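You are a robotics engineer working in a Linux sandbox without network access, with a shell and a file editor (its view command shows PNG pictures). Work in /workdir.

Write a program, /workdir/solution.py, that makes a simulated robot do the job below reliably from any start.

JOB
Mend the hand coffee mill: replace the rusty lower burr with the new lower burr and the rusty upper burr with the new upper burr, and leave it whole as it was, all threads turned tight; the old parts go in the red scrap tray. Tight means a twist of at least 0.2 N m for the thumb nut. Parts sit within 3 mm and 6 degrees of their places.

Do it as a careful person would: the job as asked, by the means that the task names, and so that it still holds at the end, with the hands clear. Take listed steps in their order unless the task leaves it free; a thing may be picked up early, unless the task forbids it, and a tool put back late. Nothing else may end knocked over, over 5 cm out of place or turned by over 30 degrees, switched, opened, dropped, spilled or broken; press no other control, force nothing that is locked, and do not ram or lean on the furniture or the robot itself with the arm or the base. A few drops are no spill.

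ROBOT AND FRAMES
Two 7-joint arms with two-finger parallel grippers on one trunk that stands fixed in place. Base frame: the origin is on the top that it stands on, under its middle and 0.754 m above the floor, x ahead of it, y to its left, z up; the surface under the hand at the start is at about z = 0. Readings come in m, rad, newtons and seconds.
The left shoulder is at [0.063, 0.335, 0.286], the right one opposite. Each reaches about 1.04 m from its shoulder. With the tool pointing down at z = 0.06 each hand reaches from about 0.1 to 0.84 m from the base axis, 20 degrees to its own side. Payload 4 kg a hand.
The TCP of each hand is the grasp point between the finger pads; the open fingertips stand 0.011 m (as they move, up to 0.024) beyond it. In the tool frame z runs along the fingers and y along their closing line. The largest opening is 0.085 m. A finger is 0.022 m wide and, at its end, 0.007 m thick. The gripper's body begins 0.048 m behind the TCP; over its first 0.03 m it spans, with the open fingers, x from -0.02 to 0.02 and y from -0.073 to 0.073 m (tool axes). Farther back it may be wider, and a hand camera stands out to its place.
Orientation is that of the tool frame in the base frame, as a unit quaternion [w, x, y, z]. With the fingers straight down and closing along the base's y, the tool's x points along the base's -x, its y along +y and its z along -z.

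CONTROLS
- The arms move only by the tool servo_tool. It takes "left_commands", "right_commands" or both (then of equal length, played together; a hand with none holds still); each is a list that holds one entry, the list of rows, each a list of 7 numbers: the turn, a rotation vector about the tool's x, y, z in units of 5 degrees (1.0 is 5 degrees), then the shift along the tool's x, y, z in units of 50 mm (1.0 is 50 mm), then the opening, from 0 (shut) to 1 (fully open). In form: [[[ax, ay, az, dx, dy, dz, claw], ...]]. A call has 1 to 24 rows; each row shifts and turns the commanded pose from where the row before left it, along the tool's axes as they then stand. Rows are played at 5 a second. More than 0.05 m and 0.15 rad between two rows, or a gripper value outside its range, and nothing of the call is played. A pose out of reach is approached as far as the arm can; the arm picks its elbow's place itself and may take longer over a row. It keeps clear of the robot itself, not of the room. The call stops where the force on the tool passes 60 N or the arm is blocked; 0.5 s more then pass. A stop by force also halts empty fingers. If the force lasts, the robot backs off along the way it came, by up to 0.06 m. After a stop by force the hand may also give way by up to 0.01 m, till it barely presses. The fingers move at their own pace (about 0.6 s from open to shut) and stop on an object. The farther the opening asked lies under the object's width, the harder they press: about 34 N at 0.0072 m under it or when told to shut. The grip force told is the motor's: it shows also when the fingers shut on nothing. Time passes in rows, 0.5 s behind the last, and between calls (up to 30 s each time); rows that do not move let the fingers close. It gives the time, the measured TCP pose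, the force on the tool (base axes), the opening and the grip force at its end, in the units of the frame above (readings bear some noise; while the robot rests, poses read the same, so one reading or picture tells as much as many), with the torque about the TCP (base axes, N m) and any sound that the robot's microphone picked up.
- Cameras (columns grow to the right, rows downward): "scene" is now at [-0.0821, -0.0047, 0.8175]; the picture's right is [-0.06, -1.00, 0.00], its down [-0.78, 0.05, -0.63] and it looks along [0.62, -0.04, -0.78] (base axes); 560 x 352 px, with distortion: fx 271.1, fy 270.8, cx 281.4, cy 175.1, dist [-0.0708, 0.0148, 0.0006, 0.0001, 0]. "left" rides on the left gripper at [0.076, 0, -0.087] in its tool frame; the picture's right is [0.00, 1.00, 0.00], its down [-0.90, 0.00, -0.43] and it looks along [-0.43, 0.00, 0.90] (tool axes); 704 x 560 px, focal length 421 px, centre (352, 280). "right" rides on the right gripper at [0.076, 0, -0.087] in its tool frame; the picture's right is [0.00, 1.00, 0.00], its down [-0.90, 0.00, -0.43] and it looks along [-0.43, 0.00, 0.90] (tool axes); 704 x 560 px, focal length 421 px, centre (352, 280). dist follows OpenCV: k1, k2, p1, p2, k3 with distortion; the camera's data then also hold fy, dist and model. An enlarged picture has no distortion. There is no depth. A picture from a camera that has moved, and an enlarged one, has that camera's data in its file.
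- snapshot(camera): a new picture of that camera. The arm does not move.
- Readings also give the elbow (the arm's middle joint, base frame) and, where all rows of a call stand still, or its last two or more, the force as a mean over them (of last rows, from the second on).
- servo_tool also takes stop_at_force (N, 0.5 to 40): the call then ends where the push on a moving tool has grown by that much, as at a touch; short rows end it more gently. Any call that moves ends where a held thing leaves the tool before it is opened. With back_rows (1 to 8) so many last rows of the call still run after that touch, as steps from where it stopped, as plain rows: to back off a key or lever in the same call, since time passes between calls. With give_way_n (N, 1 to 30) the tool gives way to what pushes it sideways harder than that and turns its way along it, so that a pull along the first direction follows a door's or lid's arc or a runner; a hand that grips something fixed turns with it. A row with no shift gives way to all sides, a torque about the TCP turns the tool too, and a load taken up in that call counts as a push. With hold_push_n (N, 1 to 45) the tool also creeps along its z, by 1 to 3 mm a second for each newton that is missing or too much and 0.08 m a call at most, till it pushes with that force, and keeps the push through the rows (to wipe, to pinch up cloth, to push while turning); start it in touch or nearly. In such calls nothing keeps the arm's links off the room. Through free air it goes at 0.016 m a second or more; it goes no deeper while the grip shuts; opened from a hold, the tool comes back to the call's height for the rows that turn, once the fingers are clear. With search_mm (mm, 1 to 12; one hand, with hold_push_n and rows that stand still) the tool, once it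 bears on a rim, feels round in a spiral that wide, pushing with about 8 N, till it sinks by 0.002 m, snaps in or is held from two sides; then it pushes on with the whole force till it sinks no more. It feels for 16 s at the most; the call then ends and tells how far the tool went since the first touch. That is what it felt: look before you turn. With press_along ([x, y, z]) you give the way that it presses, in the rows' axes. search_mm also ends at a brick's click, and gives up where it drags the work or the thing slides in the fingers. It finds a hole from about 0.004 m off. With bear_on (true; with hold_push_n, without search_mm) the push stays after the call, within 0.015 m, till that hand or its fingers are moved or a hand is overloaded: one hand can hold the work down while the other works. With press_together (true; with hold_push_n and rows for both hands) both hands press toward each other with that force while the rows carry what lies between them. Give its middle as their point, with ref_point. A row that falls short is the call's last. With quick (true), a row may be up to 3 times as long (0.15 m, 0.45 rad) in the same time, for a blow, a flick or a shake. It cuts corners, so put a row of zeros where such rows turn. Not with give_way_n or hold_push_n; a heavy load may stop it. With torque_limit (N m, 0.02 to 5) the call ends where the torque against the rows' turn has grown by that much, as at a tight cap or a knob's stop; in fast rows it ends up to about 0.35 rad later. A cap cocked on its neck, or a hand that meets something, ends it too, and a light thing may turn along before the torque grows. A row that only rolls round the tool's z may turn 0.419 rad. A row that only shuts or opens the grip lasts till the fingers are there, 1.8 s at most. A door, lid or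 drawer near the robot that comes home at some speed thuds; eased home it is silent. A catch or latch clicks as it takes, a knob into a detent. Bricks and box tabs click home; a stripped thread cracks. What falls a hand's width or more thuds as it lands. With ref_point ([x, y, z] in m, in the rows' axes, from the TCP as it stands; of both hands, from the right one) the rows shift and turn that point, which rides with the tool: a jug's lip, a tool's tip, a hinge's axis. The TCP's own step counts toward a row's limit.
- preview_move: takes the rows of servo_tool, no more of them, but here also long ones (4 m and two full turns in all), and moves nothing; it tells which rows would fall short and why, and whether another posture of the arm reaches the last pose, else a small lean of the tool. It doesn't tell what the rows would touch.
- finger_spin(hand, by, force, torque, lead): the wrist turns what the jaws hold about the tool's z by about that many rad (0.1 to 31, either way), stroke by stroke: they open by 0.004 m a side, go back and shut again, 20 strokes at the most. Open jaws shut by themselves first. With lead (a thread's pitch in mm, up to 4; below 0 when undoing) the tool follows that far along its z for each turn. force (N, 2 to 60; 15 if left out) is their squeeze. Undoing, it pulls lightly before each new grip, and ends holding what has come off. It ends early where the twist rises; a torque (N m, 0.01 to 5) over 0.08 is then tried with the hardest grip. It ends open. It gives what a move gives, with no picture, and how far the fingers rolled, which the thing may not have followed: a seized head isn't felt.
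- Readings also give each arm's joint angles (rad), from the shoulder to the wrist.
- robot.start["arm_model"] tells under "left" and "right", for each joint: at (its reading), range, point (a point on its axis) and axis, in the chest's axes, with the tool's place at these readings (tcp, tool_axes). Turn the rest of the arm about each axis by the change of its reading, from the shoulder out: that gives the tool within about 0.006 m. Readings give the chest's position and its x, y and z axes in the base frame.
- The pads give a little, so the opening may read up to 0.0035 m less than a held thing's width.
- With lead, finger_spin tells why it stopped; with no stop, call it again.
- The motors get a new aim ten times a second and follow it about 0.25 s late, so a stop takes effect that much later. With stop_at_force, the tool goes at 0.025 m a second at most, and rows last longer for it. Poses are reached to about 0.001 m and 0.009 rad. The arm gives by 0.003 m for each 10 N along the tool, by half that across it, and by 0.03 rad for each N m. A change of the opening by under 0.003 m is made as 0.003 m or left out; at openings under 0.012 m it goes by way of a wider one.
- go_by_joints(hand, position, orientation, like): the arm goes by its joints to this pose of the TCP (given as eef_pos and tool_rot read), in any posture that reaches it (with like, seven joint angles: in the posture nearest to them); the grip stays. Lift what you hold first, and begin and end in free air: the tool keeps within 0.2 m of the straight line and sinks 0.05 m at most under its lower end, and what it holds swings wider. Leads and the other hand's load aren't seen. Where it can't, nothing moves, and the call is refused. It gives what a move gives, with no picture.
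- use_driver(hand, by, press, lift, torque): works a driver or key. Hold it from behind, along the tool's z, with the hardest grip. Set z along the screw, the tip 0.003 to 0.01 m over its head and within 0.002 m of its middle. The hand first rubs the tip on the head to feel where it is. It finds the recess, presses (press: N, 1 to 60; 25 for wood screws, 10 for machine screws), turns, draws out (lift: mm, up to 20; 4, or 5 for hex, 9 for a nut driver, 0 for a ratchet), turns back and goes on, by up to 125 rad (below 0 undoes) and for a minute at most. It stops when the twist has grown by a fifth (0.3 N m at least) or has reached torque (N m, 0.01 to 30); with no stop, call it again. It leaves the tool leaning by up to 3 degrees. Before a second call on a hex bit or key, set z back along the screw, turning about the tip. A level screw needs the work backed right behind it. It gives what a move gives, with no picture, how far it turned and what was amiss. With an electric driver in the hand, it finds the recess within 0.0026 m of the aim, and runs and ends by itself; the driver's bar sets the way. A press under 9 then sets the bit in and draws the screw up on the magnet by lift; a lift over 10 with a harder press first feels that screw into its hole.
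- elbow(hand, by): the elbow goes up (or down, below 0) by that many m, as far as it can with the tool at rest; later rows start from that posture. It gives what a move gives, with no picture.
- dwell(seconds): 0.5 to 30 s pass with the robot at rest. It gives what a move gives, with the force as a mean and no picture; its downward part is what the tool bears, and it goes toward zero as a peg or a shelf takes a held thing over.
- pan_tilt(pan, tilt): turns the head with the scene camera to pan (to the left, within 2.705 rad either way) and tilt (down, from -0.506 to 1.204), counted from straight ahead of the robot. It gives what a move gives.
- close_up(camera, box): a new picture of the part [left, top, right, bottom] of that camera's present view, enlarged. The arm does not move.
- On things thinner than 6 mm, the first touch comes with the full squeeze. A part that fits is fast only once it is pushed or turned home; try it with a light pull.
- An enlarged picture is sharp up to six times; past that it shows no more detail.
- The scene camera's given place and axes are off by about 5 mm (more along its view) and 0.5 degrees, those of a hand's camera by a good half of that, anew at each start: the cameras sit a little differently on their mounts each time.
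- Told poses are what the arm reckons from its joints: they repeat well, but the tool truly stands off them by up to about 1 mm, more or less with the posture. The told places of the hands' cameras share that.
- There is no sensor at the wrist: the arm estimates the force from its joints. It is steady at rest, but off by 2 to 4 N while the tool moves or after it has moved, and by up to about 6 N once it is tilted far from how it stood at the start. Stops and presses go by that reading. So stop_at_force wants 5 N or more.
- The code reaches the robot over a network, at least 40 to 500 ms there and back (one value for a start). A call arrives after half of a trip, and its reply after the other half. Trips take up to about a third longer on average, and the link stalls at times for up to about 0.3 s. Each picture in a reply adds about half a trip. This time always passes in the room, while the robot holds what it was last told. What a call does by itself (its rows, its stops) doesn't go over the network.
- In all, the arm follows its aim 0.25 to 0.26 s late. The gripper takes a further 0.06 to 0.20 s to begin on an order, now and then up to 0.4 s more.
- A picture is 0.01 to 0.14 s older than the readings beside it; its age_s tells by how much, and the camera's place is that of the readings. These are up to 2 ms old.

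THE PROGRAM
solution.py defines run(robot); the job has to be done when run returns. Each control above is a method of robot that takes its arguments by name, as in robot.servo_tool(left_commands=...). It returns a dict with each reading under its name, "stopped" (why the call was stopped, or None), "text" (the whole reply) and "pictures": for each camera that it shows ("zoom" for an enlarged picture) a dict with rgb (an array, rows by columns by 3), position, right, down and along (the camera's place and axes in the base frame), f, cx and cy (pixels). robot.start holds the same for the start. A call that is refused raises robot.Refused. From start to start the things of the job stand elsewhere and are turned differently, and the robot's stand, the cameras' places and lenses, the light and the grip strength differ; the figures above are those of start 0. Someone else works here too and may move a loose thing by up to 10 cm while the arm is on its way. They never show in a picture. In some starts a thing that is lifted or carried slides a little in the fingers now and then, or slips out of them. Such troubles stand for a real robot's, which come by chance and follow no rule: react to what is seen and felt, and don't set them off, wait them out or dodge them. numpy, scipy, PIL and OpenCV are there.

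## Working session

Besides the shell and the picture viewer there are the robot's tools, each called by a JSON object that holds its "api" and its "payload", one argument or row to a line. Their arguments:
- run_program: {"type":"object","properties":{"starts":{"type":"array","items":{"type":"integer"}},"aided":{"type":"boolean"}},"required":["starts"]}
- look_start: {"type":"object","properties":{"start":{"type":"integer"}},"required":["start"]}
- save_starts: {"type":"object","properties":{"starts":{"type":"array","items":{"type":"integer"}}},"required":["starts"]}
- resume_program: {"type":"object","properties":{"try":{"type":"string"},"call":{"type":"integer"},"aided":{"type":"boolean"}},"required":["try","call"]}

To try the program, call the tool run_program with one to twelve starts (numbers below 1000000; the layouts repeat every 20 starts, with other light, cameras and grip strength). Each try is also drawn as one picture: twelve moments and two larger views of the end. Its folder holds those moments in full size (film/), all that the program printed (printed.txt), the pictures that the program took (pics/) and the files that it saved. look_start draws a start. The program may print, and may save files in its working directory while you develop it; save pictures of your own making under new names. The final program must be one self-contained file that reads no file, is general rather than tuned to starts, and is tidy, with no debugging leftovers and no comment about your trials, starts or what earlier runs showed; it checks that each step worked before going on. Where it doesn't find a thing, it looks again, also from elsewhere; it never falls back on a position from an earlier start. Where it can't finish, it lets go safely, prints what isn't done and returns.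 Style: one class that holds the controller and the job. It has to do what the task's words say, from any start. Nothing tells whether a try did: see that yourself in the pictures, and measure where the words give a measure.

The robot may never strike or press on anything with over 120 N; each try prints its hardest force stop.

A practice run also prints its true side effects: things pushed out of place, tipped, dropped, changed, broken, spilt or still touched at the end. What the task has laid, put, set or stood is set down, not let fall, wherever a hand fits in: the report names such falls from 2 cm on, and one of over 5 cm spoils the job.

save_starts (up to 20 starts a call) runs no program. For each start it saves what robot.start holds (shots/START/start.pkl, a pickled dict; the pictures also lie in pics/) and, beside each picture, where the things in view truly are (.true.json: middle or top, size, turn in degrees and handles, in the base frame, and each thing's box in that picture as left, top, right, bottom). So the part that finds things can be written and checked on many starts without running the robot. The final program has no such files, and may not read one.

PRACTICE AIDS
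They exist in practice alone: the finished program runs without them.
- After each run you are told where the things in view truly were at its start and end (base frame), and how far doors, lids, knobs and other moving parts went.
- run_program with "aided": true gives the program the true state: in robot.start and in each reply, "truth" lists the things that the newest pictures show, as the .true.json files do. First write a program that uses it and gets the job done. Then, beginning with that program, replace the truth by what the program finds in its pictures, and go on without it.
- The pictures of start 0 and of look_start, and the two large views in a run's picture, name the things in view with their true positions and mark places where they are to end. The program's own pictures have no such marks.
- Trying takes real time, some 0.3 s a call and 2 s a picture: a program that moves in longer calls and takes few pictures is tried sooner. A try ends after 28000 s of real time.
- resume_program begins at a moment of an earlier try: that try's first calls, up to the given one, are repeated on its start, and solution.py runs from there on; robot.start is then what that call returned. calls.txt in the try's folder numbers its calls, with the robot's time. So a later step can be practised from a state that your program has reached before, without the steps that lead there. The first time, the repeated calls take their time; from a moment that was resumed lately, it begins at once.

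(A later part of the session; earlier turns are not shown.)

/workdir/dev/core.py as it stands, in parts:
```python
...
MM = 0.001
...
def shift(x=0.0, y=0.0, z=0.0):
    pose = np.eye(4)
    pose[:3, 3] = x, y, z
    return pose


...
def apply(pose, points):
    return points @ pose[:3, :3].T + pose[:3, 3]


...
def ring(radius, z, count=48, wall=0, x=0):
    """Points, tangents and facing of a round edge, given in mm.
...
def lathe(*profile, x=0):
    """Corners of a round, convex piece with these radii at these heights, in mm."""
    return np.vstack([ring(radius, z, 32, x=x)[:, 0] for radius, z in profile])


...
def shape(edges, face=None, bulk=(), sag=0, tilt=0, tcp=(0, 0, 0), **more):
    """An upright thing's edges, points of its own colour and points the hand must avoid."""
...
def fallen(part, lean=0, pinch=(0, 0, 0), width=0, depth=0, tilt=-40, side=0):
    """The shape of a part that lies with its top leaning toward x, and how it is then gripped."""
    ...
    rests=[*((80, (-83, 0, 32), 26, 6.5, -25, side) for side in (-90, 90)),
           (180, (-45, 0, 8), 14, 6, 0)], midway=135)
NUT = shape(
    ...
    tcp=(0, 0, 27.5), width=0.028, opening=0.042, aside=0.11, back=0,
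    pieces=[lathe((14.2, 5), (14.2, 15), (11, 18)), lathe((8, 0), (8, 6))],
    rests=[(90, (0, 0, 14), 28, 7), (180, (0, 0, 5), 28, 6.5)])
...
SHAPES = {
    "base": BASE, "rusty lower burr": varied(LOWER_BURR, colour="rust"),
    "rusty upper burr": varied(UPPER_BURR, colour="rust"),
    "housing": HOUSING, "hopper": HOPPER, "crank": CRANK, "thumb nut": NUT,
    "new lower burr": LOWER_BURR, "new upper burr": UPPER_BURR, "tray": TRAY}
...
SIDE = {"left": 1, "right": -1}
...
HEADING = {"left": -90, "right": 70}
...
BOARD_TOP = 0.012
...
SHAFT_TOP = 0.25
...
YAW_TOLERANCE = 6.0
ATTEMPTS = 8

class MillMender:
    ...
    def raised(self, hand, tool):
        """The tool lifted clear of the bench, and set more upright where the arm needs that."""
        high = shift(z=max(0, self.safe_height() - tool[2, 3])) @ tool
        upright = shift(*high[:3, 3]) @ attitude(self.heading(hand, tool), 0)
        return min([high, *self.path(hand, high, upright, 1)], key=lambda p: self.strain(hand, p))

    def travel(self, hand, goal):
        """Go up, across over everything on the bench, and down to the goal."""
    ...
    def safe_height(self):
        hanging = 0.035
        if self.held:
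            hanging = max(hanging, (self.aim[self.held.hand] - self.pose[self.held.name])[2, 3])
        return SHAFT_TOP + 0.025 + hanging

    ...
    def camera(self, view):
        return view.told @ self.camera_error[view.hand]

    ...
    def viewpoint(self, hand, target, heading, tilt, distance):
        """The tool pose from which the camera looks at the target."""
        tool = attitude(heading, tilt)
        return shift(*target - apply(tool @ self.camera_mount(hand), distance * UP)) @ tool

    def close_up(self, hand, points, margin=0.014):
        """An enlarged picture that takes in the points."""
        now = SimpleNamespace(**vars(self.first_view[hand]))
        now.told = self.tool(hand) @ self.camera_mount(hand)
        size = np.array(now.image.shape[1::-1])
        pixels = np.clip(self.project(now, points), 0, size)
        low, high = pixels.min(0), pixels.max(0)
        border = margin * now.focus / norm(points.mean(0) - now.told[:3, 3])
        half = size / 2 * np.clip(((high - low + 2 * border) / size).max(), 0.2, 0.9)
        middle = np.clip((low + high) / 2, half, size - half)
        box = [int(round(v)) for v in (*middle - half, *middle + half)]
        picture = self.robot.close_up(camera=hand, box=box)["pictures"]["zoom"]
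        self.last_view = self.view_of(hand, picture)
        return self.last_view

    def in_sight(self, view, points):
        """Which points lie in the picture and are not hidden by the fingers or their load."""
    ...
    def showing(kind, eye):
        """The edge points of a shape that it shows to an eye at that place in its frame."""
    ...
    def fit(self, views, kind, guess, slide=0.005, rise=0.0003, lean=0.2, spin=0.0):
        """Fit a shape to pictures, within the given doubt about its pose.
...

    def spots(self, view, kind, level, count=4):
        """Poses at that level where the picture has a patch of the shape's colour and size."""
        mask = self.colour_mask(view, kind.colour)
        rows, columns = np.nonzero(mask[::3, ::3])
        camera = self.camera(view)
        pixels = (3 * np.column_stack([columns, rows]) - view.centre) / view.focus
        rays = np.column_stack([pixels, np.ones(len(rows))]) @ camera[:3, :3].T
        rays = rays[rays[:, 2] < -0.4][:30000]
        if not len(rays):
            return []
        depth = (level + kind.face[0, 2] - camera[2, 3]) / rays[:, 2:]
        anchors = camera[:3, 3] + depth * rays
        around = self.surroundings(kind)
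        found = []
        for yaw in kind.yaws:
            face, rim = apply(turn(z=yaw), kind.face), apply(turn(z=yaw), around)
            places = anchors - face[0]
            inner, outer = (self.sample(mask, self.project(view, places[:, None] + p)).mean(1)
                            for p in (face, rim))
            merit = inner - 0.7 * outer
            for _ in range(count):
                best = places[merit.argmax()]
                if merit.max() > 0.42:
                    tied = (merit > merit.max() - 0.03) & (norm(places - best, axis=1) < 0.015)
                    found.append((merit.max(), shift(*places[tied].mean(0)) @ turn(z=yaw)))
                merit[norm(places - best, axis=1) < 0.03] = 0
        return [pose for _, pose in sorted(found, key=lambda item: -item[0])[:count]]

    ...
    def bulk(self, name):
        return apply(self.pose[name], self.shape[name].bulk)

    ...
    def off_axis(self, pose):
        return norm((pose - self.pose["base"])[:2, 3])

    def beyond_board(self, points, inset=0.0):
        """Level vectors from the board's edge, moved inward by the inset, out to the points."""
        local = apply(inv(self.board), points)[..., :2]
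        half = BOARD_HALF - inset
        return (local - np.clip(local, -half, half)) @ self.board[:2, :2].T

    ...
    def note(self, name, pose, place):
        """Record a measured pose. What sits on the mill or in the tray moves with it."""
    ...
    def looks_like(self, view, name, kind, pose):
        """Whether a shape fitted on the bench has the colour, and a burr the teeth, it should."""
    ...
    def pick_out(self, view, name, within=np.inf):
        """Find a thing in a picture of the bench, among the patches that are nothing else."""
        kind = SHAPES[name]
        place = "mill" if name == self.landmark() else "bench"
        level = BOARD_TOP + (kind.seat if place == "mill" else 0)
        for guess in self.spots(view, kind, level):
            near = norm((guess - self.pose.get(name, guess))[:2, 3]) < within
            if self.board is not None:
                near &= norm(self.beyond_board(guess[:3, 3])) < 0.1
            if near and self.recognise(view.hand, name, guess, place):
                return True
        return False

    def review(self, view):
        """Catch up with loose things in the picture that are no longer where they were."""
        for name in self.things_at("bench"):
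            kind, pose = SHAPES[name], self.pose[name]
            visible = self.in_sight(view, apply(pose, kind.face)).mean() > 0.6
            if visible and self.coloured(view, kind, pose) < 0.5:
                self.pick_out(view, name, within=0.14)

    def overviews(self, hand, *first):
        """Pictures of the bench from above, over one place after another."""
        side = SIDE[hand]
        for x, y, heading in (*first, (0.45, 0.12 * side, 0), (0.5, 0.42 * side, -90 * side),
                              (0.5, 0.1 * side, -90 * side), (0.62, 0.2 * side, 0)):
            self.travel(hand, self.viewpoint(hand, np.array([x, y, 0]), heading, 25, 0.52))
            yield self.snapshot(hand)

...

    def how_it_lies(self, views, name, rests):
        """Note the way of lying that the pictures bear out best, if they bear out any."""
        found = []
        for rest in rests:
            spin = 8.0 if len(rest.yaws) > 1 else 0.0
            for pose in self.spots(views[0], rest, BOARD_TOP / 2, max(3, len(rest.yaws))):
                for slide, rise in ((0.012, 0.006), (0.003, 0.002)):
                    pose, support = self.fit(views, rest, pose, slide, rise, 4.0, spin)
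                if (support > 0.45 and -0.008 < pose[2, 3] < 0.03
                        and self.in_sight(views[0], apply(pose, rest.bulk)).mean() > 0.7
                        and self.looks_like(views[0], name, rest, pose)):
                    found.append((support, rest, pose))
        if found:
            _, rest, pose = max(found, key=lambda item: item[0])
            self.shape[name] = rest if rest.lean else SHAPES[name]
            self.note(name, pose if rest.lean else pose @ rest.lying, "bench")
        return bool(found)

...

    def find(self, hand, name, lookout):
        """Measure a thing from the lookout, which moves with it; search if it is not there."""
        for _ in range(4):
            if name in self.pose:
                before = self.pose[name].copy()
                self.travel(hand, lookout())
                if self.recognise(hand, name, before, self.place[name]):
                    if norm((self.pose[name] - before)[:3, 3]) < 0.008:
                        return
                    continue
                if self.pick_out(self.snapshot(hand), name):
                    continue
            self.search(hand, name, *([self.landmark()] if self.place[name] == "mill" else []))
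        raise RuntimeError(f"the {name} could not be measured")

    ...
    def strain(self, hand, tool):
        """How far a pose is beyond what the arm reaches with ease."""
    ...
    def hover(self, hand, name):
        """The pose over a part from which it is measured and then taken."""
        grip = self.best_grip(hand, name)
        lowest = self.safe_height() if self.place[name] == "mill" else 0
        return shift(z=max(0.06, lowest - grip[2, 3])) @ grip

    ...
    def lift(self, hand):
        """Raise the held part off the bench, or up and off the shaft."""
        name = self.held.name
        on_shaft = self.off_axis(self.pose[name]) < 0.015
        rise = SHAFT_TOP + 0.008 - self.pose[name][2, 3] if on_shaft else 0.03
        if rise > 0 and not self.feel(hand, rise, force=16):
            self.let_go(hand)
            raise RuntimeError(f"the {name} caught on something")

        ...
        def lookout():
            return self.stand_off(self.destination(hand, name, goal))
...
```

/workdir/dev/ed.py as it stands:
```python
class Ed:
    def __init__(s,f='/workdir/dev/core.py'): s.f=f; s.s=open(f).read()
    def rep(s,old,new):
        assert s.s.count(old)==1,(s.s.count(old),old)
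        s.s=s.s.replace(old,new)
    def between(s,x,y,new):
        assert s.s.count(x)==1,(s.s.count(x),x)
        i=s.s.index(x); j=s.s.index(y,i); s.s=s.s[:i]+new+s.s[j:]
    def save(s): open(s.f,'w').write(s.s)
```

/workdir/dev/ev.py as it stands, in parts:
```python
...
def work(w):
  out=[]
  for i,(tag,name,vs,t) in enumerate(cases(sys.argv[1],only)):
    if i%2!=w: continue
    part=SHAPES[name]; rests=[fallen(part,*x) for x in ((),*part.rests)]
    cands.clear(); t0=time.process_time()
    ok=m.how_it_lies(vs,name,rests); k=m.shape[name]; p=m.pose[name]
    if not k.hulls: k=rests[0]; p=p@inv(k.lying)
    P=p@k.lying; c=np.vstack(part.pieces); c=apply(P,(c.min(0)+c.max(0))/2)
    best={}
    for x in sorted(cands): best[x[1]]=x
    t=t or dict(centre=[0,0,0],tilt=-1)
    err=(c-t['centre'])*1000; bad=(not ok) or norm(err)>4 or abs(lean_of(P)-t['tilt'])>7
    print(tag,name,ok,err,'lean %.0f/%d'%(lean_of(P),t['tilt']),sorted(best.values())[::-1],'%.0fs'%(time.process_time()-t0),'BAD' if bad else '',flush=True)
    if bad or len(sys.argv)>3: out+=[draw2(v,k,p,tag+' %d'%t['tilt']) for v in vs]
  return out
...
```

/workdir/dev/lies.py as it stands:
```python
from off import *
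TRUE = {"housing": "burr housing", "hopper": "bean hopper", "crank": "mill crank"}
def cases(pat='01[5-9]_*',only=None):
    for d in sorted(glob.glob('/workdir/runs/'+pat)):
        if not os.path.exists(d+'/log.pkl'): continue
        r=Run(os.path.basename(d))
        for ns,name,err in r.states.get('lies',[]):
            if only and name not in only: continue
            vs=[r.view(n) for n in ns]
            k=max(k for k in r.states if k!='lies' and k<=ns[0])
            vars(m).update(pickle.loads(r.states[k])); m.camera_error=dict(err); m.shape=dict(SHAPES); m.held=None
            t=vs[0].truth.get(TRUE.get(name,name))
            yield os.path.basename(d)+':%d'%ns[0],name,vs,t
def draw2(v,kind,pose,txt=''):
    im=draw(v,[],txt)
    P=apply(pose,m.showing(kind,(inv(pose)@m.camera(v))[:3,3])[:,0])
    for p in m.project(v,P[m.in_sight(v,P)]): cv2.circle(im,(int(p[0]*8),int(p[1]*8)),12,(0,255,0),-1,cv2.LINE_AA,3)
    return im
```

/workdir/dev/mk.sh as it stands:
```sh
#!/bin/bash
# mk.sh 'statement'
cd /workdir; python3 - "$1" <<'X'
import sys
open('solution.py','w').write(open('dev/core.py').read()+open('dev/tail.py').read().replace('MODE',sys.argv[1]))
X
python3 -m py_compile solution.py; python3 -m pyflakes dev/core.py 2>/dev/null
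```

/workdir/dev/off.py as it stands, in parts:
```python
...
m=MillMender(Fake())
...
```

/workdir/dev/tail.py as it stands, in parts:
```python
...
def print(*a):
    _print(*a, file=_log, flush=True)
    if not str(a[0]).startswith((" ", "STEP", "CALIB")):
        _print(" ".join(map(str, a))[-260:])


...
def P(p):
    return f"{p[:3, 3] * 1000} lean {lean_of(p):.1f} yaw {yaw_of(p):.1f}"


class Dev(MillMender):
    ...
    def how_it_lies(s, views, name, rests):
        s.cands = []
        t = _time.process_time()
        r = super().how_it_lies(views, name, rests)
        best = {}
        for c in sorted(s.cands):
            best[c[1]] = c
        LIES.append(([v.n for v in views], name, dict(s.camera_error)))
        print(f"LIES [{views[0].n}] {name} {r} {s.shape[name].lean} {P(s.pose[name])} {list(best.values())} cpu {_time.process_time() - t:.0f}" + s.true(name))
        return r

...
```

```bash
cd /workdir/dev && cp core.py core_016.py && cat > e.py <<'X'
from ed import *
e=Ed()
e.rep('''        on_shaft = self.off_axis(self.pose[name]) < 0.015
        rise = SHAFT_TOP + 0.008 - self.pose[name][2, 3] if on_shaft else 0.03
''','''        on_shaft = self.off_axis(self.pose[name]) < 0.015
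        rise = (SHAFT_TOP + 0.008 if on_shaft else BOARD_TOP + 0.03) - self.pose[name][2, 3]
''')
e.rep('''            self.travel(hand, lookout())
            self.review(''','''            self.travel(hand, self.raised(hand, lookout()))
            self.review(''')
e.rep('''self.safe_height() if self.place[name] == "mill" else 0''','''self.safe_height() if self.upset or self.place[name] == "mill" else 0''')
e.rep('''    def spots(self, view, kind, level, count=4):''','''    def spots(self, view, kind, level):''')
e.rep('''            for _ in range(count):
                best''','''            for _ in range(4):
                best''')
e.rep('''key=lambda item: -item[0])[:count]]''','''key=lambda item: -item[0])]''')
e.rep('''self.spots(view, kind, level):
            near''','''self.spots(view, kind, level)[:4]:
            near''')
e.rep('''    def close_up(self, hand, points''','''    def look_at(self, hand, target, heading, tilt, distance):
        """Aim the camera at the target, headed more straight ahead where the arm needs that."""
        poses = [self.viewpoint(hand, target, k * heading, tilt, distance) for k in (1, 0.5, 0)]
        self.travel(hand, min(poses, key=lambda pose: max(self.strain(hand, pose), 0.01)))

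    def close_up(self, hand, points''')
e.rep('''            self.travel(hand, self.viewpoint(hand, np.array([x, y, 0]), heading, 25, 0.52))''','''            self.look_at(hand, np.array([x, y, 0]), heading, 25, 0.52)''')
e.between('    def how_it_lies','    def find(self','''    def vacant(self, point):
        """Whether a loose part can lie there: on or near the board, and not in the mill."""
        return self.off_axis(shift(*point)) > 0.08 and norm(self.beyond_board(point)) < 0.15

    def how_it_lies(self, views, name, rests):
        """The way of lying that the pictures bear out best, with its support and pose.

        Of two that look alike, it is the one nearer to how the part was last known to lie.
        """
        axis = (self.pose[name] @ self.shape[name].lying)[:3, 2]
        found = [(-np.inf, 0.0, None, None)]
        for rest in rests:
            spin = 8.0 if len(rest.yaws) > 1 else 0.0
            for pose in self.spots(views[0], rest, BOARD_TOP / 2)[:max(3, len(rest.yaws))]:
                for slide, rise in ((0.012, 0.006), (0.003, 0.002)):
                    pose, support = self.fit(views, rest, pose, slide, rise, 4.0, spin)
                if (support > 0.45 and -0.003 < pose[2, 3] < 0.03 and self.vacant(pose[:3, 3])
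                        and self.in_sight(views[0], apply(pose, rest.bulk)).mean() > 0.7
                        and self.looks_like(views[0], name, rest, pose)):
                    shown = len(self.showing(rest, (inv(pose) @ self.camera(views[1]))[:3, 3]))
                    merit = (support - 0.42 + 0.03 * axis @ (pose @ rest.lying)[:3, 2]) * shown
                    found.append((merit, support, rest, pose))
        return max(found, key=lambda item: item[0])[1:]

    def examine(self, hand, name):
        """Find a part that may have fallen, and see from two sides which way up it lies."""
        part, last = SHAPES[name], self.bulk(name).mean(0)
        rests = [fallen(part, *rest) for rest in ((), *part.rests)]
        room = ring(1.5 * np.abs(rests[0].bulk).max() / MM, 20)[:, 0]
        demand = 0.55
        for view in self.overviews(hand, (*last[:2], HEADING[hand])):
            spots = [pose[:3, 3] for rest in rests for pose in self.spots(view, rest, BOARD_TOP / 2)]
            known = [self.pose[other][:3, 3] for other in self.pose if other not in (name, "tray")]
            for spot in sorted(filter(self.vacant, spots), key=lambda spot: norm(spot - last)):
                if norm(known - spot, axis=1).min() < 0.025 or len(known) > len(self.pose) + 3:
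                    continue
                known.append(spot)
                views = []
                for tilt in (25, 55):
                    self.look_at(hand, spot, HEADING[hand], tilt, 0.48)
                    views.append(self.close_up(hand, spot + room))
                support, rest, pose = self.how_it_lies(views, name, rests)
                if support > demand:
                    self.shape[name] = rest if rest.lean else part
                    self.note(name, pose if rest.lean else pose @ rest.lying, "bench")
                    return
            demand -= 0.03
        raise RuntimeError(f"the {name} is nowhere to be seen")

''')
e.rep('''    pieces=[lathe((14.2, 5), (14.2, 15), (11, 18)), lathe((8, 0), (8, 6))],''','''    pieces=[lathe((8, 3), (14.2, 5), (14.2, 15), (11, 18)), lathe((8, 0), (8, 4)),
            lathe((5.4, 0), (5.4, 4))],''')
e.rep("ATTEMPTS = 8","ATTEMPTS = 10")
e.save()
t=Ed('/workdir/dev/tail.py')
t.rep('''{name} {r} {s.shape[name].lean} {P(s.pose[name])} {list''','''{name} {r[0]:.2f} {r[1] and r[1].lean} {r[1] and P(r[2])} {list''')
t.save()
t=Ed('/workdir/dev/ev.py')
t.rep('''ok=m.how_it_lies(vs,name,rests); k=m.shape[name]; p=m.pose[name]
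    if not k.hulls: k=rests[0]; p=p@inv(k.lying)''','''m.pose[name]=np.eye(4); ok,k,p=m.how_it_lies(vs,name,rests); ok=round(ok,2)
    if not ok: k=rests[0]; p=np.eye(4)''')
t.save()
X
python3 e.py; cat > t1.py <<'X'
from off import *
for hand in SIDE:
    side=SIDE[hand]
    for x,y,h in ((0.45, 0.12 * side, 0), (0.5, 0.42 * side, -90 * side),(0.5, 0.1 * side, -90 * side), (0.62, 0.2 * side, 0),(0.669,0.446*side,HEADING[hand]),(0.6,0.33*side,HEADING[hand])):
        print(hand,x,y,[round(m.strain(hand,m.viewpoint(hand,np.array([x,y,0]),k*h,25,0.52)),3) for k in (1,.5,0)])
X
python3 t1.py; time OMP_NUM_THREADS=1 python3 ev.py '01[56]_*' | sort -k2,3 | cut -c1-170
```

```text
left 0.45 0.12 [np.float64(0.0), np.float64(0.0), np.float64(0.0)]
left 0.5 0.42 [np.float64(0.0), np.float64(0.0), np.float64(0.0)]
left 0.5 0.1 [np.float64(0.0), np.float64(0.0), np.float64(0.0)]
left 0.62 0.2 [np.float64(0.0), np.float64(0.0), np.float64(0.0)]
left 0.669 0.446 [np.float64(0.076), np.float64(0.0), np.float64(0.0)]
left 0.6 0.33 [np.float64(0.0), np.float64(0.0), np.float64(0.0)]
right 0.45 -0.12 [np.float64(0.0), np.float64(0.0), np.float64(0.0)]
right 0.5 -0.42 [np.float64(0.0), np.float64(0.0), np.float64(0.0)]
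right 0.5 -0.1 [np.float64(0.0), np.float64(0.0), np.float64(0.0)]
right 0.62 -0.2 [np.float64(0.0), np.float64(0.0), np.float64(0.0)]
right 0.669 -0.446 [np.float64(0.031), np.float64(0.0), np.float64(0.0)]
right 0.6 -0.33 [np.float64(0.0), np.float64(0.0), np.float64(0.0)]
015_start31:196 crank 0.0 [-475.  265.  -11.] lean 0/2 [(0.57, 180, 91), (0.39, 0, 91), (0.37, 80, -179)] 4s BAD
016_start36:172 crank 0.0 [-437.  270.   -3.] lean 0/76 [(0.43, 80, 90), (0.41, 0, 0), (0.39, 180, 180)] 10s BAD
016_start36:176 crank 0.0 [-437.  270.   -3.] lean 0/76 [(0.51, 80, 0), (0.46, 180, -90), (0.38, 0, 90)] 9s BAD
016_start36:189 crank 0.0 [-437.  270.   -3.] lean 0/76 [(0.57, 80, 90), (0.5, 0, -180), (0.48, 180, 180)] 5s BAD
016_start36:193 crank 0.0 [-437.  270.   -3.] lean 0/76 [(0.56, 80, -11), (0.44, 0, -106), (0.41, 180, 77)] 4s BAD
016_start36:198 crank 0.0 [-437.  270.   -3.] lean 0/76 [(0.49, 80, 59), (0.42, 180, -115), (0.38, 0, 57)] 1s BAD
016_start36:206 crank 0.0 [-437.  270.   -3.] lean 0/76 [(0.56, 180, -107), (0.42, 80, 82), (0.37, 0, -91)] 1s BAD
016_start36:210 crank 0.0 [-437.  270.   -3.] lean 0/76 [(0.45, 80, 143), (0.37, 180, -105), (0.33, 0, -180)] 12s BAD
016_start36:214 crank 0.0 [-437.  270.   -3.] lean 0/76 [(0.4, 80, 91), (0.38, 180, 75), (0.38, 0, 0)] 12s BAD
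016_start36:218 crank 0.0 [-437.  270.   -3.] lean 0/76 [(0.41, 80, 142), (0.4, 0, -180), (0.36, 180, 180)] 13s BAD
016_start36:225 crank 0.0 [-437.  270.   -3.] lean 0/76 [(0.5, 180, -106), (0.39, 80, 92), (0.38, 0, -180)] 13s BAD
016_start36:229 crank 0.0 [-437.  270.   -3.] lean 0/76 [(0.39, 0, 179), (0.37, 180, -179), (0.36, 80, -89)] 14s BAD
016_start36:237 crank 0.0 [-437.  270.   -3.] lean 0/76 [(0.28, 80, 156), (0.2, 180, -20), (0.17, 0, -14)] 1s BAD
016_start36:241 crank 0.0 [-437.  270.   -3.] lean 0/76 [(0.43, 180, 90), (0.42, 80, 90), (0.37, 0, -180)] 4s BAD
016_start36:245 crank 0.0 [-437.  270.   -3.] lean 0/76 [(0.39, 0, 77), (0.36, 180, -120), (0.29, 80, -15)] 1s BAD
016_start36:249 crank 0.0 [-437.  270.   -3.] lean 0/76 [(0.48, 180, -114), (0.46, 80, -90), (0.36, 0, 69)] 7s BAD
016_start36:253 crank 0.0 [-437.  270.   -3.] lean 0/76 [(0.44, 180, -118), (0.41, 80, 88), (0.35, 0, -90)] 12s BAD
016_start36:261 crank 0.0 [-437.  270.   -3.] lean 0/76 [(0.51, 80, 84), (0.39, 180, -106), (0.38, 0, 167)] 1s BAD
016_start36:265 crank 0.0 [-437.  270.   -3.] lean 0/76 [(0.51, 180, -103), (0.45, 80, 173), (0.32, 0, 71)] 5s BAD
016_start36:269 crank 0.0 [-437.  270.   -3.] lean 0/76 [(0.5, 180, 0), (0.5, 0, 0), (0.43, 80, 90)] 10s BAD
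015_start24:186 crank 0.52 [-1.07 -1.01  2.85] lean 89/94 [(0.52, 80, -79), (0.35, 180, -100), (0.34, 0, -167)] 4s 
015_start20:161 crank 0.54 [ 2.86  5.26 22.64] lean 7/168 [(0.64, 180, -125), (0.54, 0, 54), (0.39, 80, 176)] 4s BAD
015_start27:168 crank 0.56 [-0.12  0.54  2.77] lean 91/94 [(0.56, 80, -110), (0.38, 180, -88), (0.36, 0, -17)] 3s 
016_start36:273 crank 0.56 [ 0.6  -1.58  0.79] lean 74/76 [(0.57, 80, 38), (0.52, 180, -180), (0.38, 0, -53)] 5s 
016_start33:175 crank 0.57 [0.39 0.57 0.21] lean 76/76 [(0.57, 80, -124), (0.47, 180, -119), (0.45, 0, -13)] 4s 
015_start27:201 crank 0.62 [ 1.07  1.34 -0.05] lean 2/2 [(0.62, 0, -46), (0.45, 80, 127), (0.41, 180, 134)] 5s 
016_start25:222 crank 0.62 [ 0.04 -0.65 -0.43] lean 2/2 [(0.63, 0, -90), (0.5, 180, 90), (0.44, 80, -180)] 5s 
015_start24:217 crank 0.63 [ 0.89 -0.92  0.06] lean 2/2 [(0.64, 0, 0), (0.48, 180, 31), (0.44, 80, 173)] 5s 
016_start36:298 crank 0.63 [ 0.97 -0.48 -0.23] lean 3/2 [(0.64, 0, 44), (0.46, 180, -136), (0.37, 80, 178)] 6s 
016_start39:178 crank 0.64 [ 0.83 -1.13 -2.43] lean 4/2 [(0.65, 0, -90), (0.58, 180, 90), (0.46, 80, 179)] 5s 
016_start21:180 crank 0.68 [-1.32 -0.94  0.33] lean 3/2 [(0.68, 0, -90), (0.61, 180, 90), (0.47, 80, 177)] 4s 
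016_start22:182 crank 0.68 [0.36 0.   1.26] lean 2/2 [(0.69, 0, -90), (0.6, 180, 90), (0.37, 80, -6)] 4s 
016_start33:222 crank 0.7 [ 0.72  0.96 -0.85] lean 2/2 [(0.71, 0, 1), (0.57, 180, -179), (0.39, 80, 91)] 5s 
016_start33:274 hopper 0.51 [1.78 0.99 0.56] lean 55/54 [(0.51, 54, 146), (0.43, 0, 0), (0.3, 180, 0)] 6s 
015_start31:312 hopper 0.54 [ 0.3   0.07 -1.23] lean 53/53 [(0.55, 54, 25), (0.32, 0, 0), (0.3, 180, 0)] 6s 
015_start31:322 hopper 0.58 [ 0.16  0.41 -0.69] lean 53/53 [(0.59, 54, 13), (0.32, 0, 0), (0.3, 180, 0)] 6s 
015_start24:378 hopper 0.59 [-1.05 -0.55  1.24] lean 54/54 [(0.59, 54, 103), (0.49, 0, 1), (0.37, 180, 0)] 6s 
015_start24:351 hopper 0.62 [-0.45 -0.39  0.64] lean 54/54 [(0.62, 54, 106), (0.51, 0, 1), (0.31, 180, 0)] 6s 
015_start31:293 hopper 0.62 [ 0.41  0.53 -0.31] lean 53/53 [(0.62, 54, 71), (0.35, 180, 0), (0.33, 0, 0)] 6s 
016_start25:295 hopper 0.63 [-0.96  1.76  2.5 ] lean 54/54 [(0.63, 54, 43), (0.31, 180, 0), (0.3, 0, 0)] 7s 
015_start24:322 hopper 0.64 [-0.84 -0.35  1.43] lean 54/54 [(0.64, 54, 103), (0.38, 180, 0), (0.38, 0, 0)] 5s 
015_start27:296 hopper 0.66 [ 1.75  0.49 -0.35] lean 53/53 [(0.67, 54, 132), (0.32, 0, 0), (0.29, 180, 0)] 6s 
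016_start22:263 hopper 0.66 [ 3.49 -0.6  -1.73] lean 1/0 [(0.66, 0, 0), (0.38, 180, 0), (0.34, 54, 85)] 5s 
016_start33:307 hopper 0.66 [ 2.55  0.16 -1.01] lean 1/0 [(0.66, 0, 0), (0.41, 180, 0), (0.34, 54, -88)] 5s 
016_start25:323 hopper 0.67 [-0.47  0.84  0.8 ] lean 0/0 [(0.67, 0, 0), (0.44, 180, 0), (0.33, 54, 79)] 5s 
015_start27:348 hopper 0.68 [ 0.99  0.08 -0.93] lean 0/0 [(0.68, 0, 0), (0.43, 180, 0), (0.36, 54, 82)] 6s 
016_start22:234 hopper 0.69 [ 3.69  0.73 -0.58] lean 54/54 [(0.69, 54, 74), (0.32, 180, 0), (0.3, 0, 0)] 6s 
016_start25:275 hopper 0.69 [-0.67  1.2   1.79] lean 54/54 [(0.7, 54, 45), (0.51, 0, 0), (0.28, 180, 0)] 5s 
015_start27:266 hopper 0.71 [ 0.42  0.48 -0.76] lean 0/0 [(0.71, 0, 0), (0.45, 180, 0), (0.38, 54, 92)] 6s 
016_start36:375 hopper 0.71 [ 1.41 -0.74 -1.  ] lean 0/0 [(0.71, 0, 0), (0.47, 180, 0), (0.34, 54, 88)] 6s 
015_start27:318 hopper 0.72 [ 0.79 -0.11 -0.6 ] lean 54/54 [(0.73, 54, 86), (0.39, 0, 0), (0.34, 180, 0)] 6s 
015_start31:263 hopper 0.72 [ 0.35 -0.48 -0.7 ] lean 0/0 [(0.72, 0, 0), (0.43, 180, 0), (0.36, 54, 117)] 6s 
016_start36:345 hopper 0.74 [ 1.5  -0.07 -0.2 ] lean 54/54 [(0.75, 54, 102), (0.35, 0, 0), (0.33, 180, 0)] 6s 
015_start24:264 hopper 0.79 [ 0.17 -0.3   1.83] lean 54/54 [(0.79, 54, 73), (0.34, 0, 0), (0.27, 180, 0)] 6s 
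015_start20:236 hopper 0.8 [-0.82  0.07  0.08] lean 54/54 [(0.8, 54, 87), (0.54, 0, -1), (0.37, 180, 0)] 5s 
015_start20:207 hopper 0.81 [-0.69  0.32  0.3 ] lean 54/54 [(0.82, 54, 87), (0.57, 0, 0), (0.46, 180, 0)] 5s 
015_start24:292 hopper 0.84 [-0.35 -1.57  0.21] lean 0/0 [(0.84, 0, 0), (0.42, 180, 0), (0.37, 54, 82)] 5s 
015_start20:270 hopper 0.87 [-0.89  0.25 -0.49] lean 0/0 [(0.87, 0, 0), (0.44, 180, 0), (0.38, 54, 38)] 5s 
016_start21:248 hopper 0.88 [-0.82  0.2   0.51] lean 0/0 [(0.88, 0, 0), (0.42, 180, 0), (0.34, 54, 82)] 5s 
016_start39:228 hopper 0.88 [-0.18 -0.99  0.27] lean 0/0 [(0.88, 0, 0), (0.44, 180, 0), (0.33, 54, 87)] 6s 
015_start20:316 hopper 0.89 [-1.02  0.89 -0.33] lean 0/0 [(0.89, 0, 0), (0.43, 180, 0), (0.39, 54, 102)] 5s 
015_start20:266 hopper 0.91 [-0.89  0.35 -0.1 ] lean 0/0 [(0.91, 0, 0), (0.45, 180, 0), (0.39, 54, 88)] 6s 
015_start20:296 hopper 0.91 [-0.78  0.73  0.04] lean 0/0 [(0.91, 0, 0), (0.48, 180, 0), (0.39, 54, 88)] 6s 
015_start24:530 housing 0.0 [-423. -298.  -12.] lean 0/0 [(0.79, 0, 0), (0.56, 90, 90), (0.25, 180, 0)] 3s BAD
016_start22:339 housing 0.53 [ 2.68  0.44 -0.94] lean 1/0 [(0.54, 0, 0), (0.32, 180, 0), (0.31, 90, 180)] 5s 
016_start33:386 housing 0.55 [ 1.48 -0.58 -1.82] lean 0/0 [(0.56, 0, 0), (0.43, 180, 0), (0.3, 90, 1)] 5s 
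016_start21:324 housing 0.56 [-1.34  0.15  0.05] lean 179/180 [(0.56, 180, 0), (0.32, 90, 119), (0.29, 0, 0)] 5s 
016_start22:311 housing 0.56 [2.36 0.47 0.12] lean 90/90 [(0.57, 90, 55), (0.34, 0, 0), (0.23, 180, 0)] 6s 
015_start24:509 housing 0.57 [-0.93 -1.32  0.23] lean 1/0 [(0.58, 0, 0), (0.41, 180, 0), (0.31, 90, 172)] 5s 
016_start36:452 housing 0.58 [ 1.78 -0.9  -0.77] lean 179/180 [(0.58, 180, 0), (0.33, 0, 0), (0.32, 90, 169)] 5s 
016_start39:323 housing 0.58 [-0.39 -0.95  0.47] lean 179/180 [(0.58, 180, 0), (0.36, 0, 0), (0.32, 90, 0)] 5s 
016_start21:352 housing 0.59 [-0.64  0.45  0.55] lean 90/90 [(0.6, 90, -90), (0.27, 0, 0), (0.26, 180, 0)] 5s 
016_start33:356 housing 0.61 [ 1.53  0.51 -0.44] lean 90/90 [(0.62, 90, 74), (0.28, 180, 0), (0.27, 0, 0)] 6s 
016_start39:268 housing 0.63 [-0.53  0.45  1.98] lean 0/0 [(0.64, 0, 0), (0.43, 180, 0), (0.29, 90, 78)] 5s 
016_start25:371 housing 0.64 [-0.45  1.3  -0.17] lean 90/90 [(0.64, 90, 74), (0.3, 0, 0), (0.29, 180, 0)] 7s 
015_start31:402 housing 0.66 [-0.21  0.36 -1.07] lean 90/90 [(0.67, 90, 90), (0.28, 180, 0), (0.19, 0, 0)] 6s 
016_start21:377 housing 0.66 [-0.23  0.62  0.32] lean 0/0 [(0.67, 0, 0), (0.3, 90, 62), (0.29, 180, 0)] 5s 
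016_start36:489 housing 0.66 [ 1.9  -0.78 -0.97] lean 90/90 [(0.67, 90, 91), (0.28, 180, 0), (0.26, 0, 0)] 5s 
015_start24:479 housing 0.67 [-0.   -1.61 -0.75] lean 90/90 [(0.67, 90, 91), (0.24, 180, 0), (0.18, 0, 0)] 6s 
015_start27:415 housing 0.69 [ 1.34  0.33 -0.68] lean 90/90 [(0.69, 90, 83), (0.22, 180, 0), (0.18, 0, 0)] 6s 
015_start27:472 housing 0.69 [ 0.87  0.01 -0.15] lean 90/90 [(0.69, 90, 91), (0.23, 180, 0), (0.17, 0, 0)] 6s 
015_start31:377 housing 0.69 [ 0.4   0.92 -0.58] lean 0/0 [(0.69, 0, 0), (0.44, 180, 0), (0.3, 90, 8)] 5s 
016_start36:520 housing 0.69 [ 1.75 -0.21 -0.25] lean 0/0 [(0.7, 0, 0), (0.33, 180, 0), (0.31, 90, -51)] 5s 
015_start27:445 housing 0.7 [ 1.66  0.87 -1.43] lean 0/0 [(0.7, 0, 0), (0.46, 180, 0), (0.29, 90, 8)] 6s 
016_start25:401 housing 0.7 [ 0.04  1.53 -0.08] lean 0/0 [(0.71, 0, 0), (0.56, 180, 0), (0.31, 90, -2)] 6s 
016_start39:356 housing 0.7 [-0.21 -1.52 -0.22] lean 90/90 [(0.71, 90, 89), (0.27, 180, 0), (0.19, 0, 0)] 5s 
015_start20:384 housing 0.71 [-0.72  0.05 -1.04] lean 90/90 [(0.71, 90, 87), (0.29, 180, 0), (0.24, 0, 0)] 6s 
016_start39:387 housing 0.73 [-0.43 -0.31  0.94] lean 0/0 [(0.74, 0, 0), (0.53, 180, 0), (0.34, 90, 171)] 5s 
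015_start24:452 housing 0.74 [-0.29 -0.43  0.71] lean 0/0 [(0.74, 0, 0), (0.48, 180, 0), (0.3, 90, 170)] 5s 
015_start24:560 new lower burr 0.7 [-0.18 -0.25 -0.02] lean 180/180 [(0.79, 180, 0), (0.71, 0, 0), (0.28, 90, -124)] 3s 
015_start24:586 new lower burr 0.67 [-0.15 -0.33 -0.39] lean 89/90 [(0.69, 90, 116)] 2s 
015_start24:611 new lower burr 0.67 [ 0.43 -0.89 -0.15] lean 2/0 [(0.68, 180, 0), (0.68, 0, 0), (0.35, 90, 91)] 3s 
016_start25:428 new lower burr 0.0 [-541.    236.    -33.85] lean 0/90 [(0.56, 90, 90), (0.38, 0, 0), (0.34, 180, 0)] 5s BAD
016_start36:580 new lower burr 0.73 [ 0.63 -0.41 -0.16] lean 178/180 [(0.73, 180, 0), (0.73, 0, 0), (0.31, 90, 163)] 3s 
016_start36:606 new lower burr 0.75 [ 0.55 -0.28  0.2 ] lean 90/90 [(0.75, 90, -109), (0.61, 180, 0), (0.61, 0, 0)] 3s 
016_start36:641 new lower burr 0.77 [ 0.44 -0.85 -0.53] lean 178/180 [(0.77, 180, 0), (0.77, 0, 0), (0.3, 90, -127)] 3s 
016_start36:668 new lower burr 0.79 [ 0.74 -0.5   0.49] lean 90/90 [(0.81, 90, -110), (0.65, 180, 0), (0.65, 0, 0)] 3s 
016_start36:703 new lower burr 0.8 [ 0.56 -0.36 -0.9 ] lean 179/180 [(0.81, 180, 0), (0.81, 0, 0), (0.29, 90, 160)] 3s 
016_start36:730 new lower burr 0.73 [ 1.2  -0.39  0.06] lean 90/90 [(0.74, 90, 70), (0.64, 180, 0), (0.64, 0, 0)] 2s 
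016_start39:438 new lower burr 0.0 [-1157.     362.     749.15] lean 0/0 [(0.49, 90, 180), (0.26, 180, 0), (0.2, 0, 0)] 3s BAD
016_start21:418 new upper burr 0.7 [-1.36 -1.12  0.24] lean 90/90 [(0.82, 180, 0), (0.71, 90, -112), (0.4, 0, 0)] 3s 
016_start21:445 new upper burr 0.68 [-1.01 -0.35  0.43] lean 0/0 [(0.81, 180, 0), (0.68, 0, 0), (0.34, 90, -90)] 4s 
016_start22:380 new upper burr 0.7 [ 1.27  1.33 -0.36] lean 90/90 [(0.71, 90, -111), (0.69, 180, 0), (0.42, 0, 0)] 3s 
016_start22:402 new upper burr 0.71 [1.27 0.66 1.36] lean 1/0 [(0.72, 180, 0), (0.71, 0, 0), (0.33, 90, -100)] 3s 
016_start33:411 new upper burr 0.73 [0.14 1.25 0.09] lean 1/0 [(0.77, 180, 0), (0.73, 0, 0), (0.32, 90, -17)] 4s 
015_start20:120 thumb nut 0.71 [ 0.01  0.42 -2.56] lean 3/0 [(0.73, 0, 0), (0.49, 90, -120), (0.46, 180, 0)] 2s 
015_start24:111 thumb nut 0.65 [ 0.39 -0.57  1.24] lean 89/90 [(0.74, 90, -93), (0.44, 0, 0), (0.36, 180, 0)] 2s 
015_start24:141 thumb nut 0.67 [-0.48 -0.74  2.16] lean 6/0 [(0.67, 0, 0), (0.48, 90, -106), (0.39, 180, 0)] 2s 
015_start27:124 thumb nut 0.77 [0.89 0.39 0.75] lean 2/0 [(0.8, 0, 0), (0.47, 90, -117), (0.43, 180, 0)] 2s 
015_start31:109 thumb nut 0.74 [-0.91 -0.44  1.2 ] lean 90/90 [(0.75, 90, -48), (0.4, 0, 0), (0.36, 180, 0)] 2s 
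015_start31:127 thumb nut 0.68 [-0.6  -0.19 -0.16] lean 90/90 [(0.68, 90, -34), (0.38, 180, 0), (0.37, 0, 0)] 2s 
015_start31:153 thumb nut 0.82 [-1.25  0.35  0.33] lean 4/0 [(0.83, 0, 0), (0.49, 90, -111), (0.34, 180, 0)] 2s 
016_start21:109 thumb nut 0.69 [-1.03 -1.23  0.02] lean 88/90 [(0.78, 90, -94), (0.44, 0, 0), (0.4, 180, 0)] 2s 
016_start21:137 thumb nut 0.77 [-1.42 -1.74  1.56] lean 3/0 [(0.8, 0, 0), (0.5, 90, -122), (0.44, 180, 0)] 2s 
016_start22:111 thumb nut 0.72 [ 0.63 -0.03  1.1 ] lean 88/90 [(0.74, 90, -96), (0.45, 0, 0), (0.37, 180, 0)] 2s 
016_start22:139 thumb nut 0.76 [1.09 0.19 1.13] lean 2/0 [(0.76, 0, 0), (0.48, 90, -123), (0.46, 180, 0)] 2s 
016_start25:133 thumb nut 0.86 [ 0.04 -0.76  0.19] lean 179/180 [(0.86, 180, 0), (0.82, 0, 0), (0.48, 90, -12)] 2s 
016_start25:161 thumb nut 0.74 [ 0.77 -0.46 -1.01] lean 90/90 [(0.74, 90, 115), (0.44, 0, 0), (0.4, 180, 0)] 2s 
016_start25:185 thumb nut 0.78 [ 0.48 -0.68  0.56] lean 2/0 [(0.81, 0, 0), (0.51, 90, -108), (0.47, 180, 0)] 2s 
016_start33:107 thumb nut 0.66 [0.21 0.33 0.38] lean 88/90 [(0.68, 90, -93), (0.42, 0, 0), (0.39, 180, 0)] 3s 
016_start33:135 thumb nut 0.79 [0.04 0.33 1.16] lean 3/0 [(0.79, 0, 0), (0.51, 90, -108), (0.36, 180, 0)] 2s 
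016_start36:133 thumb nut 0.65 [ 0.88 -0.8   0.28] lean 179/180 [(0.77, 0, 0), (0.66, 180, 0), (0.43, 90, -105)] 2s 
016_start39:107 thumb nut 0.69 [ 0.7  -0.91  0.43] lean 89/90 [(0.69, 90, -79), (0.41, 0, 0), (0.38, 180, 0)] 2s 
016_start39:135 thumb nut 0.7 [ 0.88 -0.75  0.91] lean 6/0 [(0.7, 0, 0), (0.55, 90, -117), (0.38, 180, 0)] 2s 
real	5m20.001s
user	10m13.362s
sys	0m14.446s
```

```bash
cd /workdir/dev && cat > e.py <<'X'
from ed import *
e=Ed()
e.rep("(180, (-45, 0, 8), 14, 6, 0)]","(160, (-45, 0, 8), 14, 6, 0)]")
e.between('    def how_it_lies','    def find(self','''    def how_it_lies(self, views, name, rests):
        """Note the way of lying that the pictures bear out best, if they bear out any.

        Of two that look alike, it is the one nearer to how the part was last known to lie.
        """
        axis, found = (self.pose[name] @ self.shape[name].lying)[:3, 2], []
        for rest in rests:
            spin = 8.0 if len(rest.yaws) > 1 else 0.0
            for pose in self.spots(views[0], rest, BOARD_TOP / 2)[:max(3, len(rest.yaws))]:
                for slide, rise in ((0.012, 0.006), (0.003, 0.002)):
                    pose, support = self.fit(views, rest, pose, slide, rise, 4.0, spin)
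                if (support > 0.47 and -0.003 < pose[2, 3] < 0.03 and self.vacant(pose[:3, 3])
                        and self.in_sight(views[0], apply(pose, rest.bulk)).mean() > 0.7
                        and self.looks_like(views[0], name, rest, pose)):
                    shown = len(self.showing(rest, (inv(pose) @ self.camera(views[1]))[:3, 3]))
                    merit = support - 0.42 + 0.03 * axis @ (pose @ rest.lying)[:3, 2]
                    found.append((merit * shown, rest, pose))
        if found:
            _, rest, pose = max(found, key=lambda item: item[0])
            self.shape[name] = rest if rest.lean else SHAPES[name]
            self.note(name, pose if rest.lean else pose @ rest.lying, "bench")
        return bool(found)

    def examine(self, hand, name):
        """Find a part that may have fallen, and see from two sides which way up it lies."""
        part, last = SHAPES[name], self.bulk(name).mean(0)
        rests = [fallen(part, *rest) for rest in ((), *part.rests)]
        room = ring(1.5 * np.abs(rests[0].bulk).max() / MM, 20)[:, 0]
        for view in self.overviews(hand, (*last[:2], HEADING[hand])):
            spots = [p[:3, 3] for rest in rests for p in self.spots(view, rest, BOARD_TOP / 2)]
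            known = [self.pose[other][:3, 3] for other in self.pose if other not in (name, "tray")]
            for spot in sorted(filter(self.vacant, spots), key=lambda spot: norm(spot - last)):
                if norm(known - spot, axis=1).min() < 0.025 or len(known) > len(self.pose) + 3:
                    continue
                known.append(spot)
                views = []
                for tilt in (25, 55):
                    self.look_at(hand, spot, HEADING[hand], tilt, 0.48)
                    views.append(self.close_up(hand, spot + room))
                if self.how_it_lies(views, name, rests):
                    return
        raise RuntimeError(f"the {name} is nowhere to be seen")

''')
e.save()
t=Ed('/workdir/dev/tail.py')
t.rep('''{name} {r[0]:.2f} {r[1] and r[1].lean} {r[1] and P(r[2])} {list''','''{name} {r} {s.shape[name].lean} {P(s.pose[name])} {list''')
t.save()
t=Ed('/workdir/dev/ev.py')
t.rep('''m.pose[name]=np.eye(4); ok,k,p=m.how_it_lies(vs,name,rests); ok=round(ok,2)
    if not ok: k=rests[0]; p=np.eye(4)''','''m.pose[name]=np.eye(4); ok=m.how_it_lies(vs,name,rests); k=m.shape[name]; p=m.pose[name]
    if not k.hulls: k=rests[0]; p=p@inv(k.lying)''')
t.rep("    if i%2!=w: continue","    if i%2!=w or (os.environ.get('TAGS') and tag.split('t')[-1] not in os.environ['TAGS'].split(',')): continue")
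t.save()
X
python3 e.py; TAGS=20:161,24:530,31:196,21:180,39:178,36:273 OMP_NUM_THREADS=1 python3 ev.py '01[56]_*' crank,housing show
```

```text
015_start24:530 housing False [-423. -298.  -12.] lean 0/0 [(0.79, 0, 0), (0.56, 90, 90), (0.25, 180, 0)] 3s BAD
015_start20:161 crank True [ 0.16  0.59 -0.81] lean 166/168 [(0.67, 160, -125), (0.54, 0, 54), (0.39, 80, 176)] 4s 
015_start31:196 crank False [-518.25  265.    -11.  ] lean 0/2 [(0.4, 160, 90), (0.39, 0, 91), (0.37, 80, -179)] 4s BAD
016_start21:180 crank True [-1.32 -0.94  0.33] lean 3/2 [(0.68, 0, -90), (0.47, 80, 177), (0.39, 160, -115)] 4s 
016_start36:273 crank True [ 0.6  -1.58  0.79] lean 74/76 [(0.57, 80, 38), (0.38, 0, -53), (0.36, 160, 126)] 4s 
016_start39:178 crank True [ 0.83 -1.13 -2.43] lean 4/2 [(0.65, 0, -90), (0.46, 80, 179), (0.39, 160, -90)] 4s 
```

View /tmp/a.png

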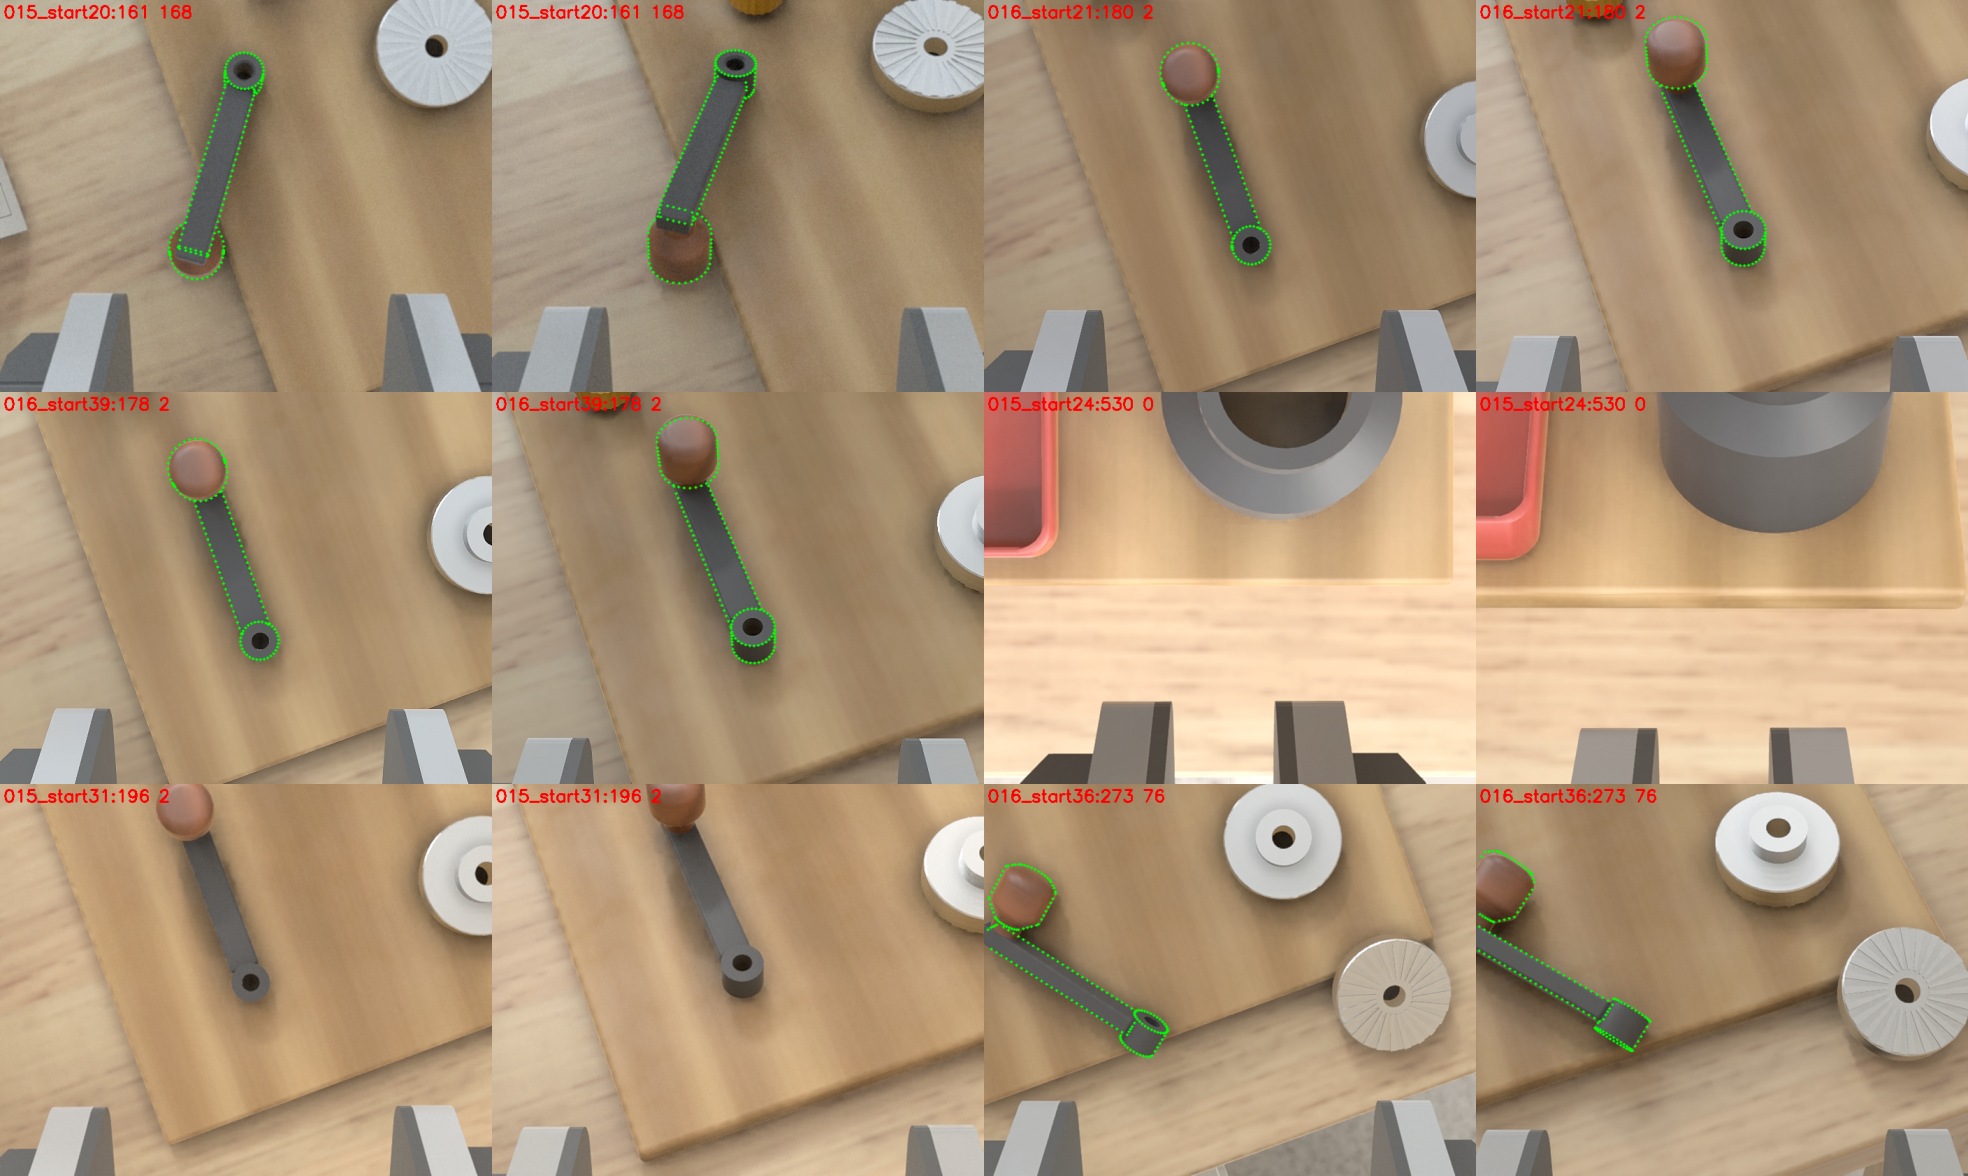

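```bash
cd /workdir && dev/mk.sh 'm.mend()'
```

```text
(no output)
```

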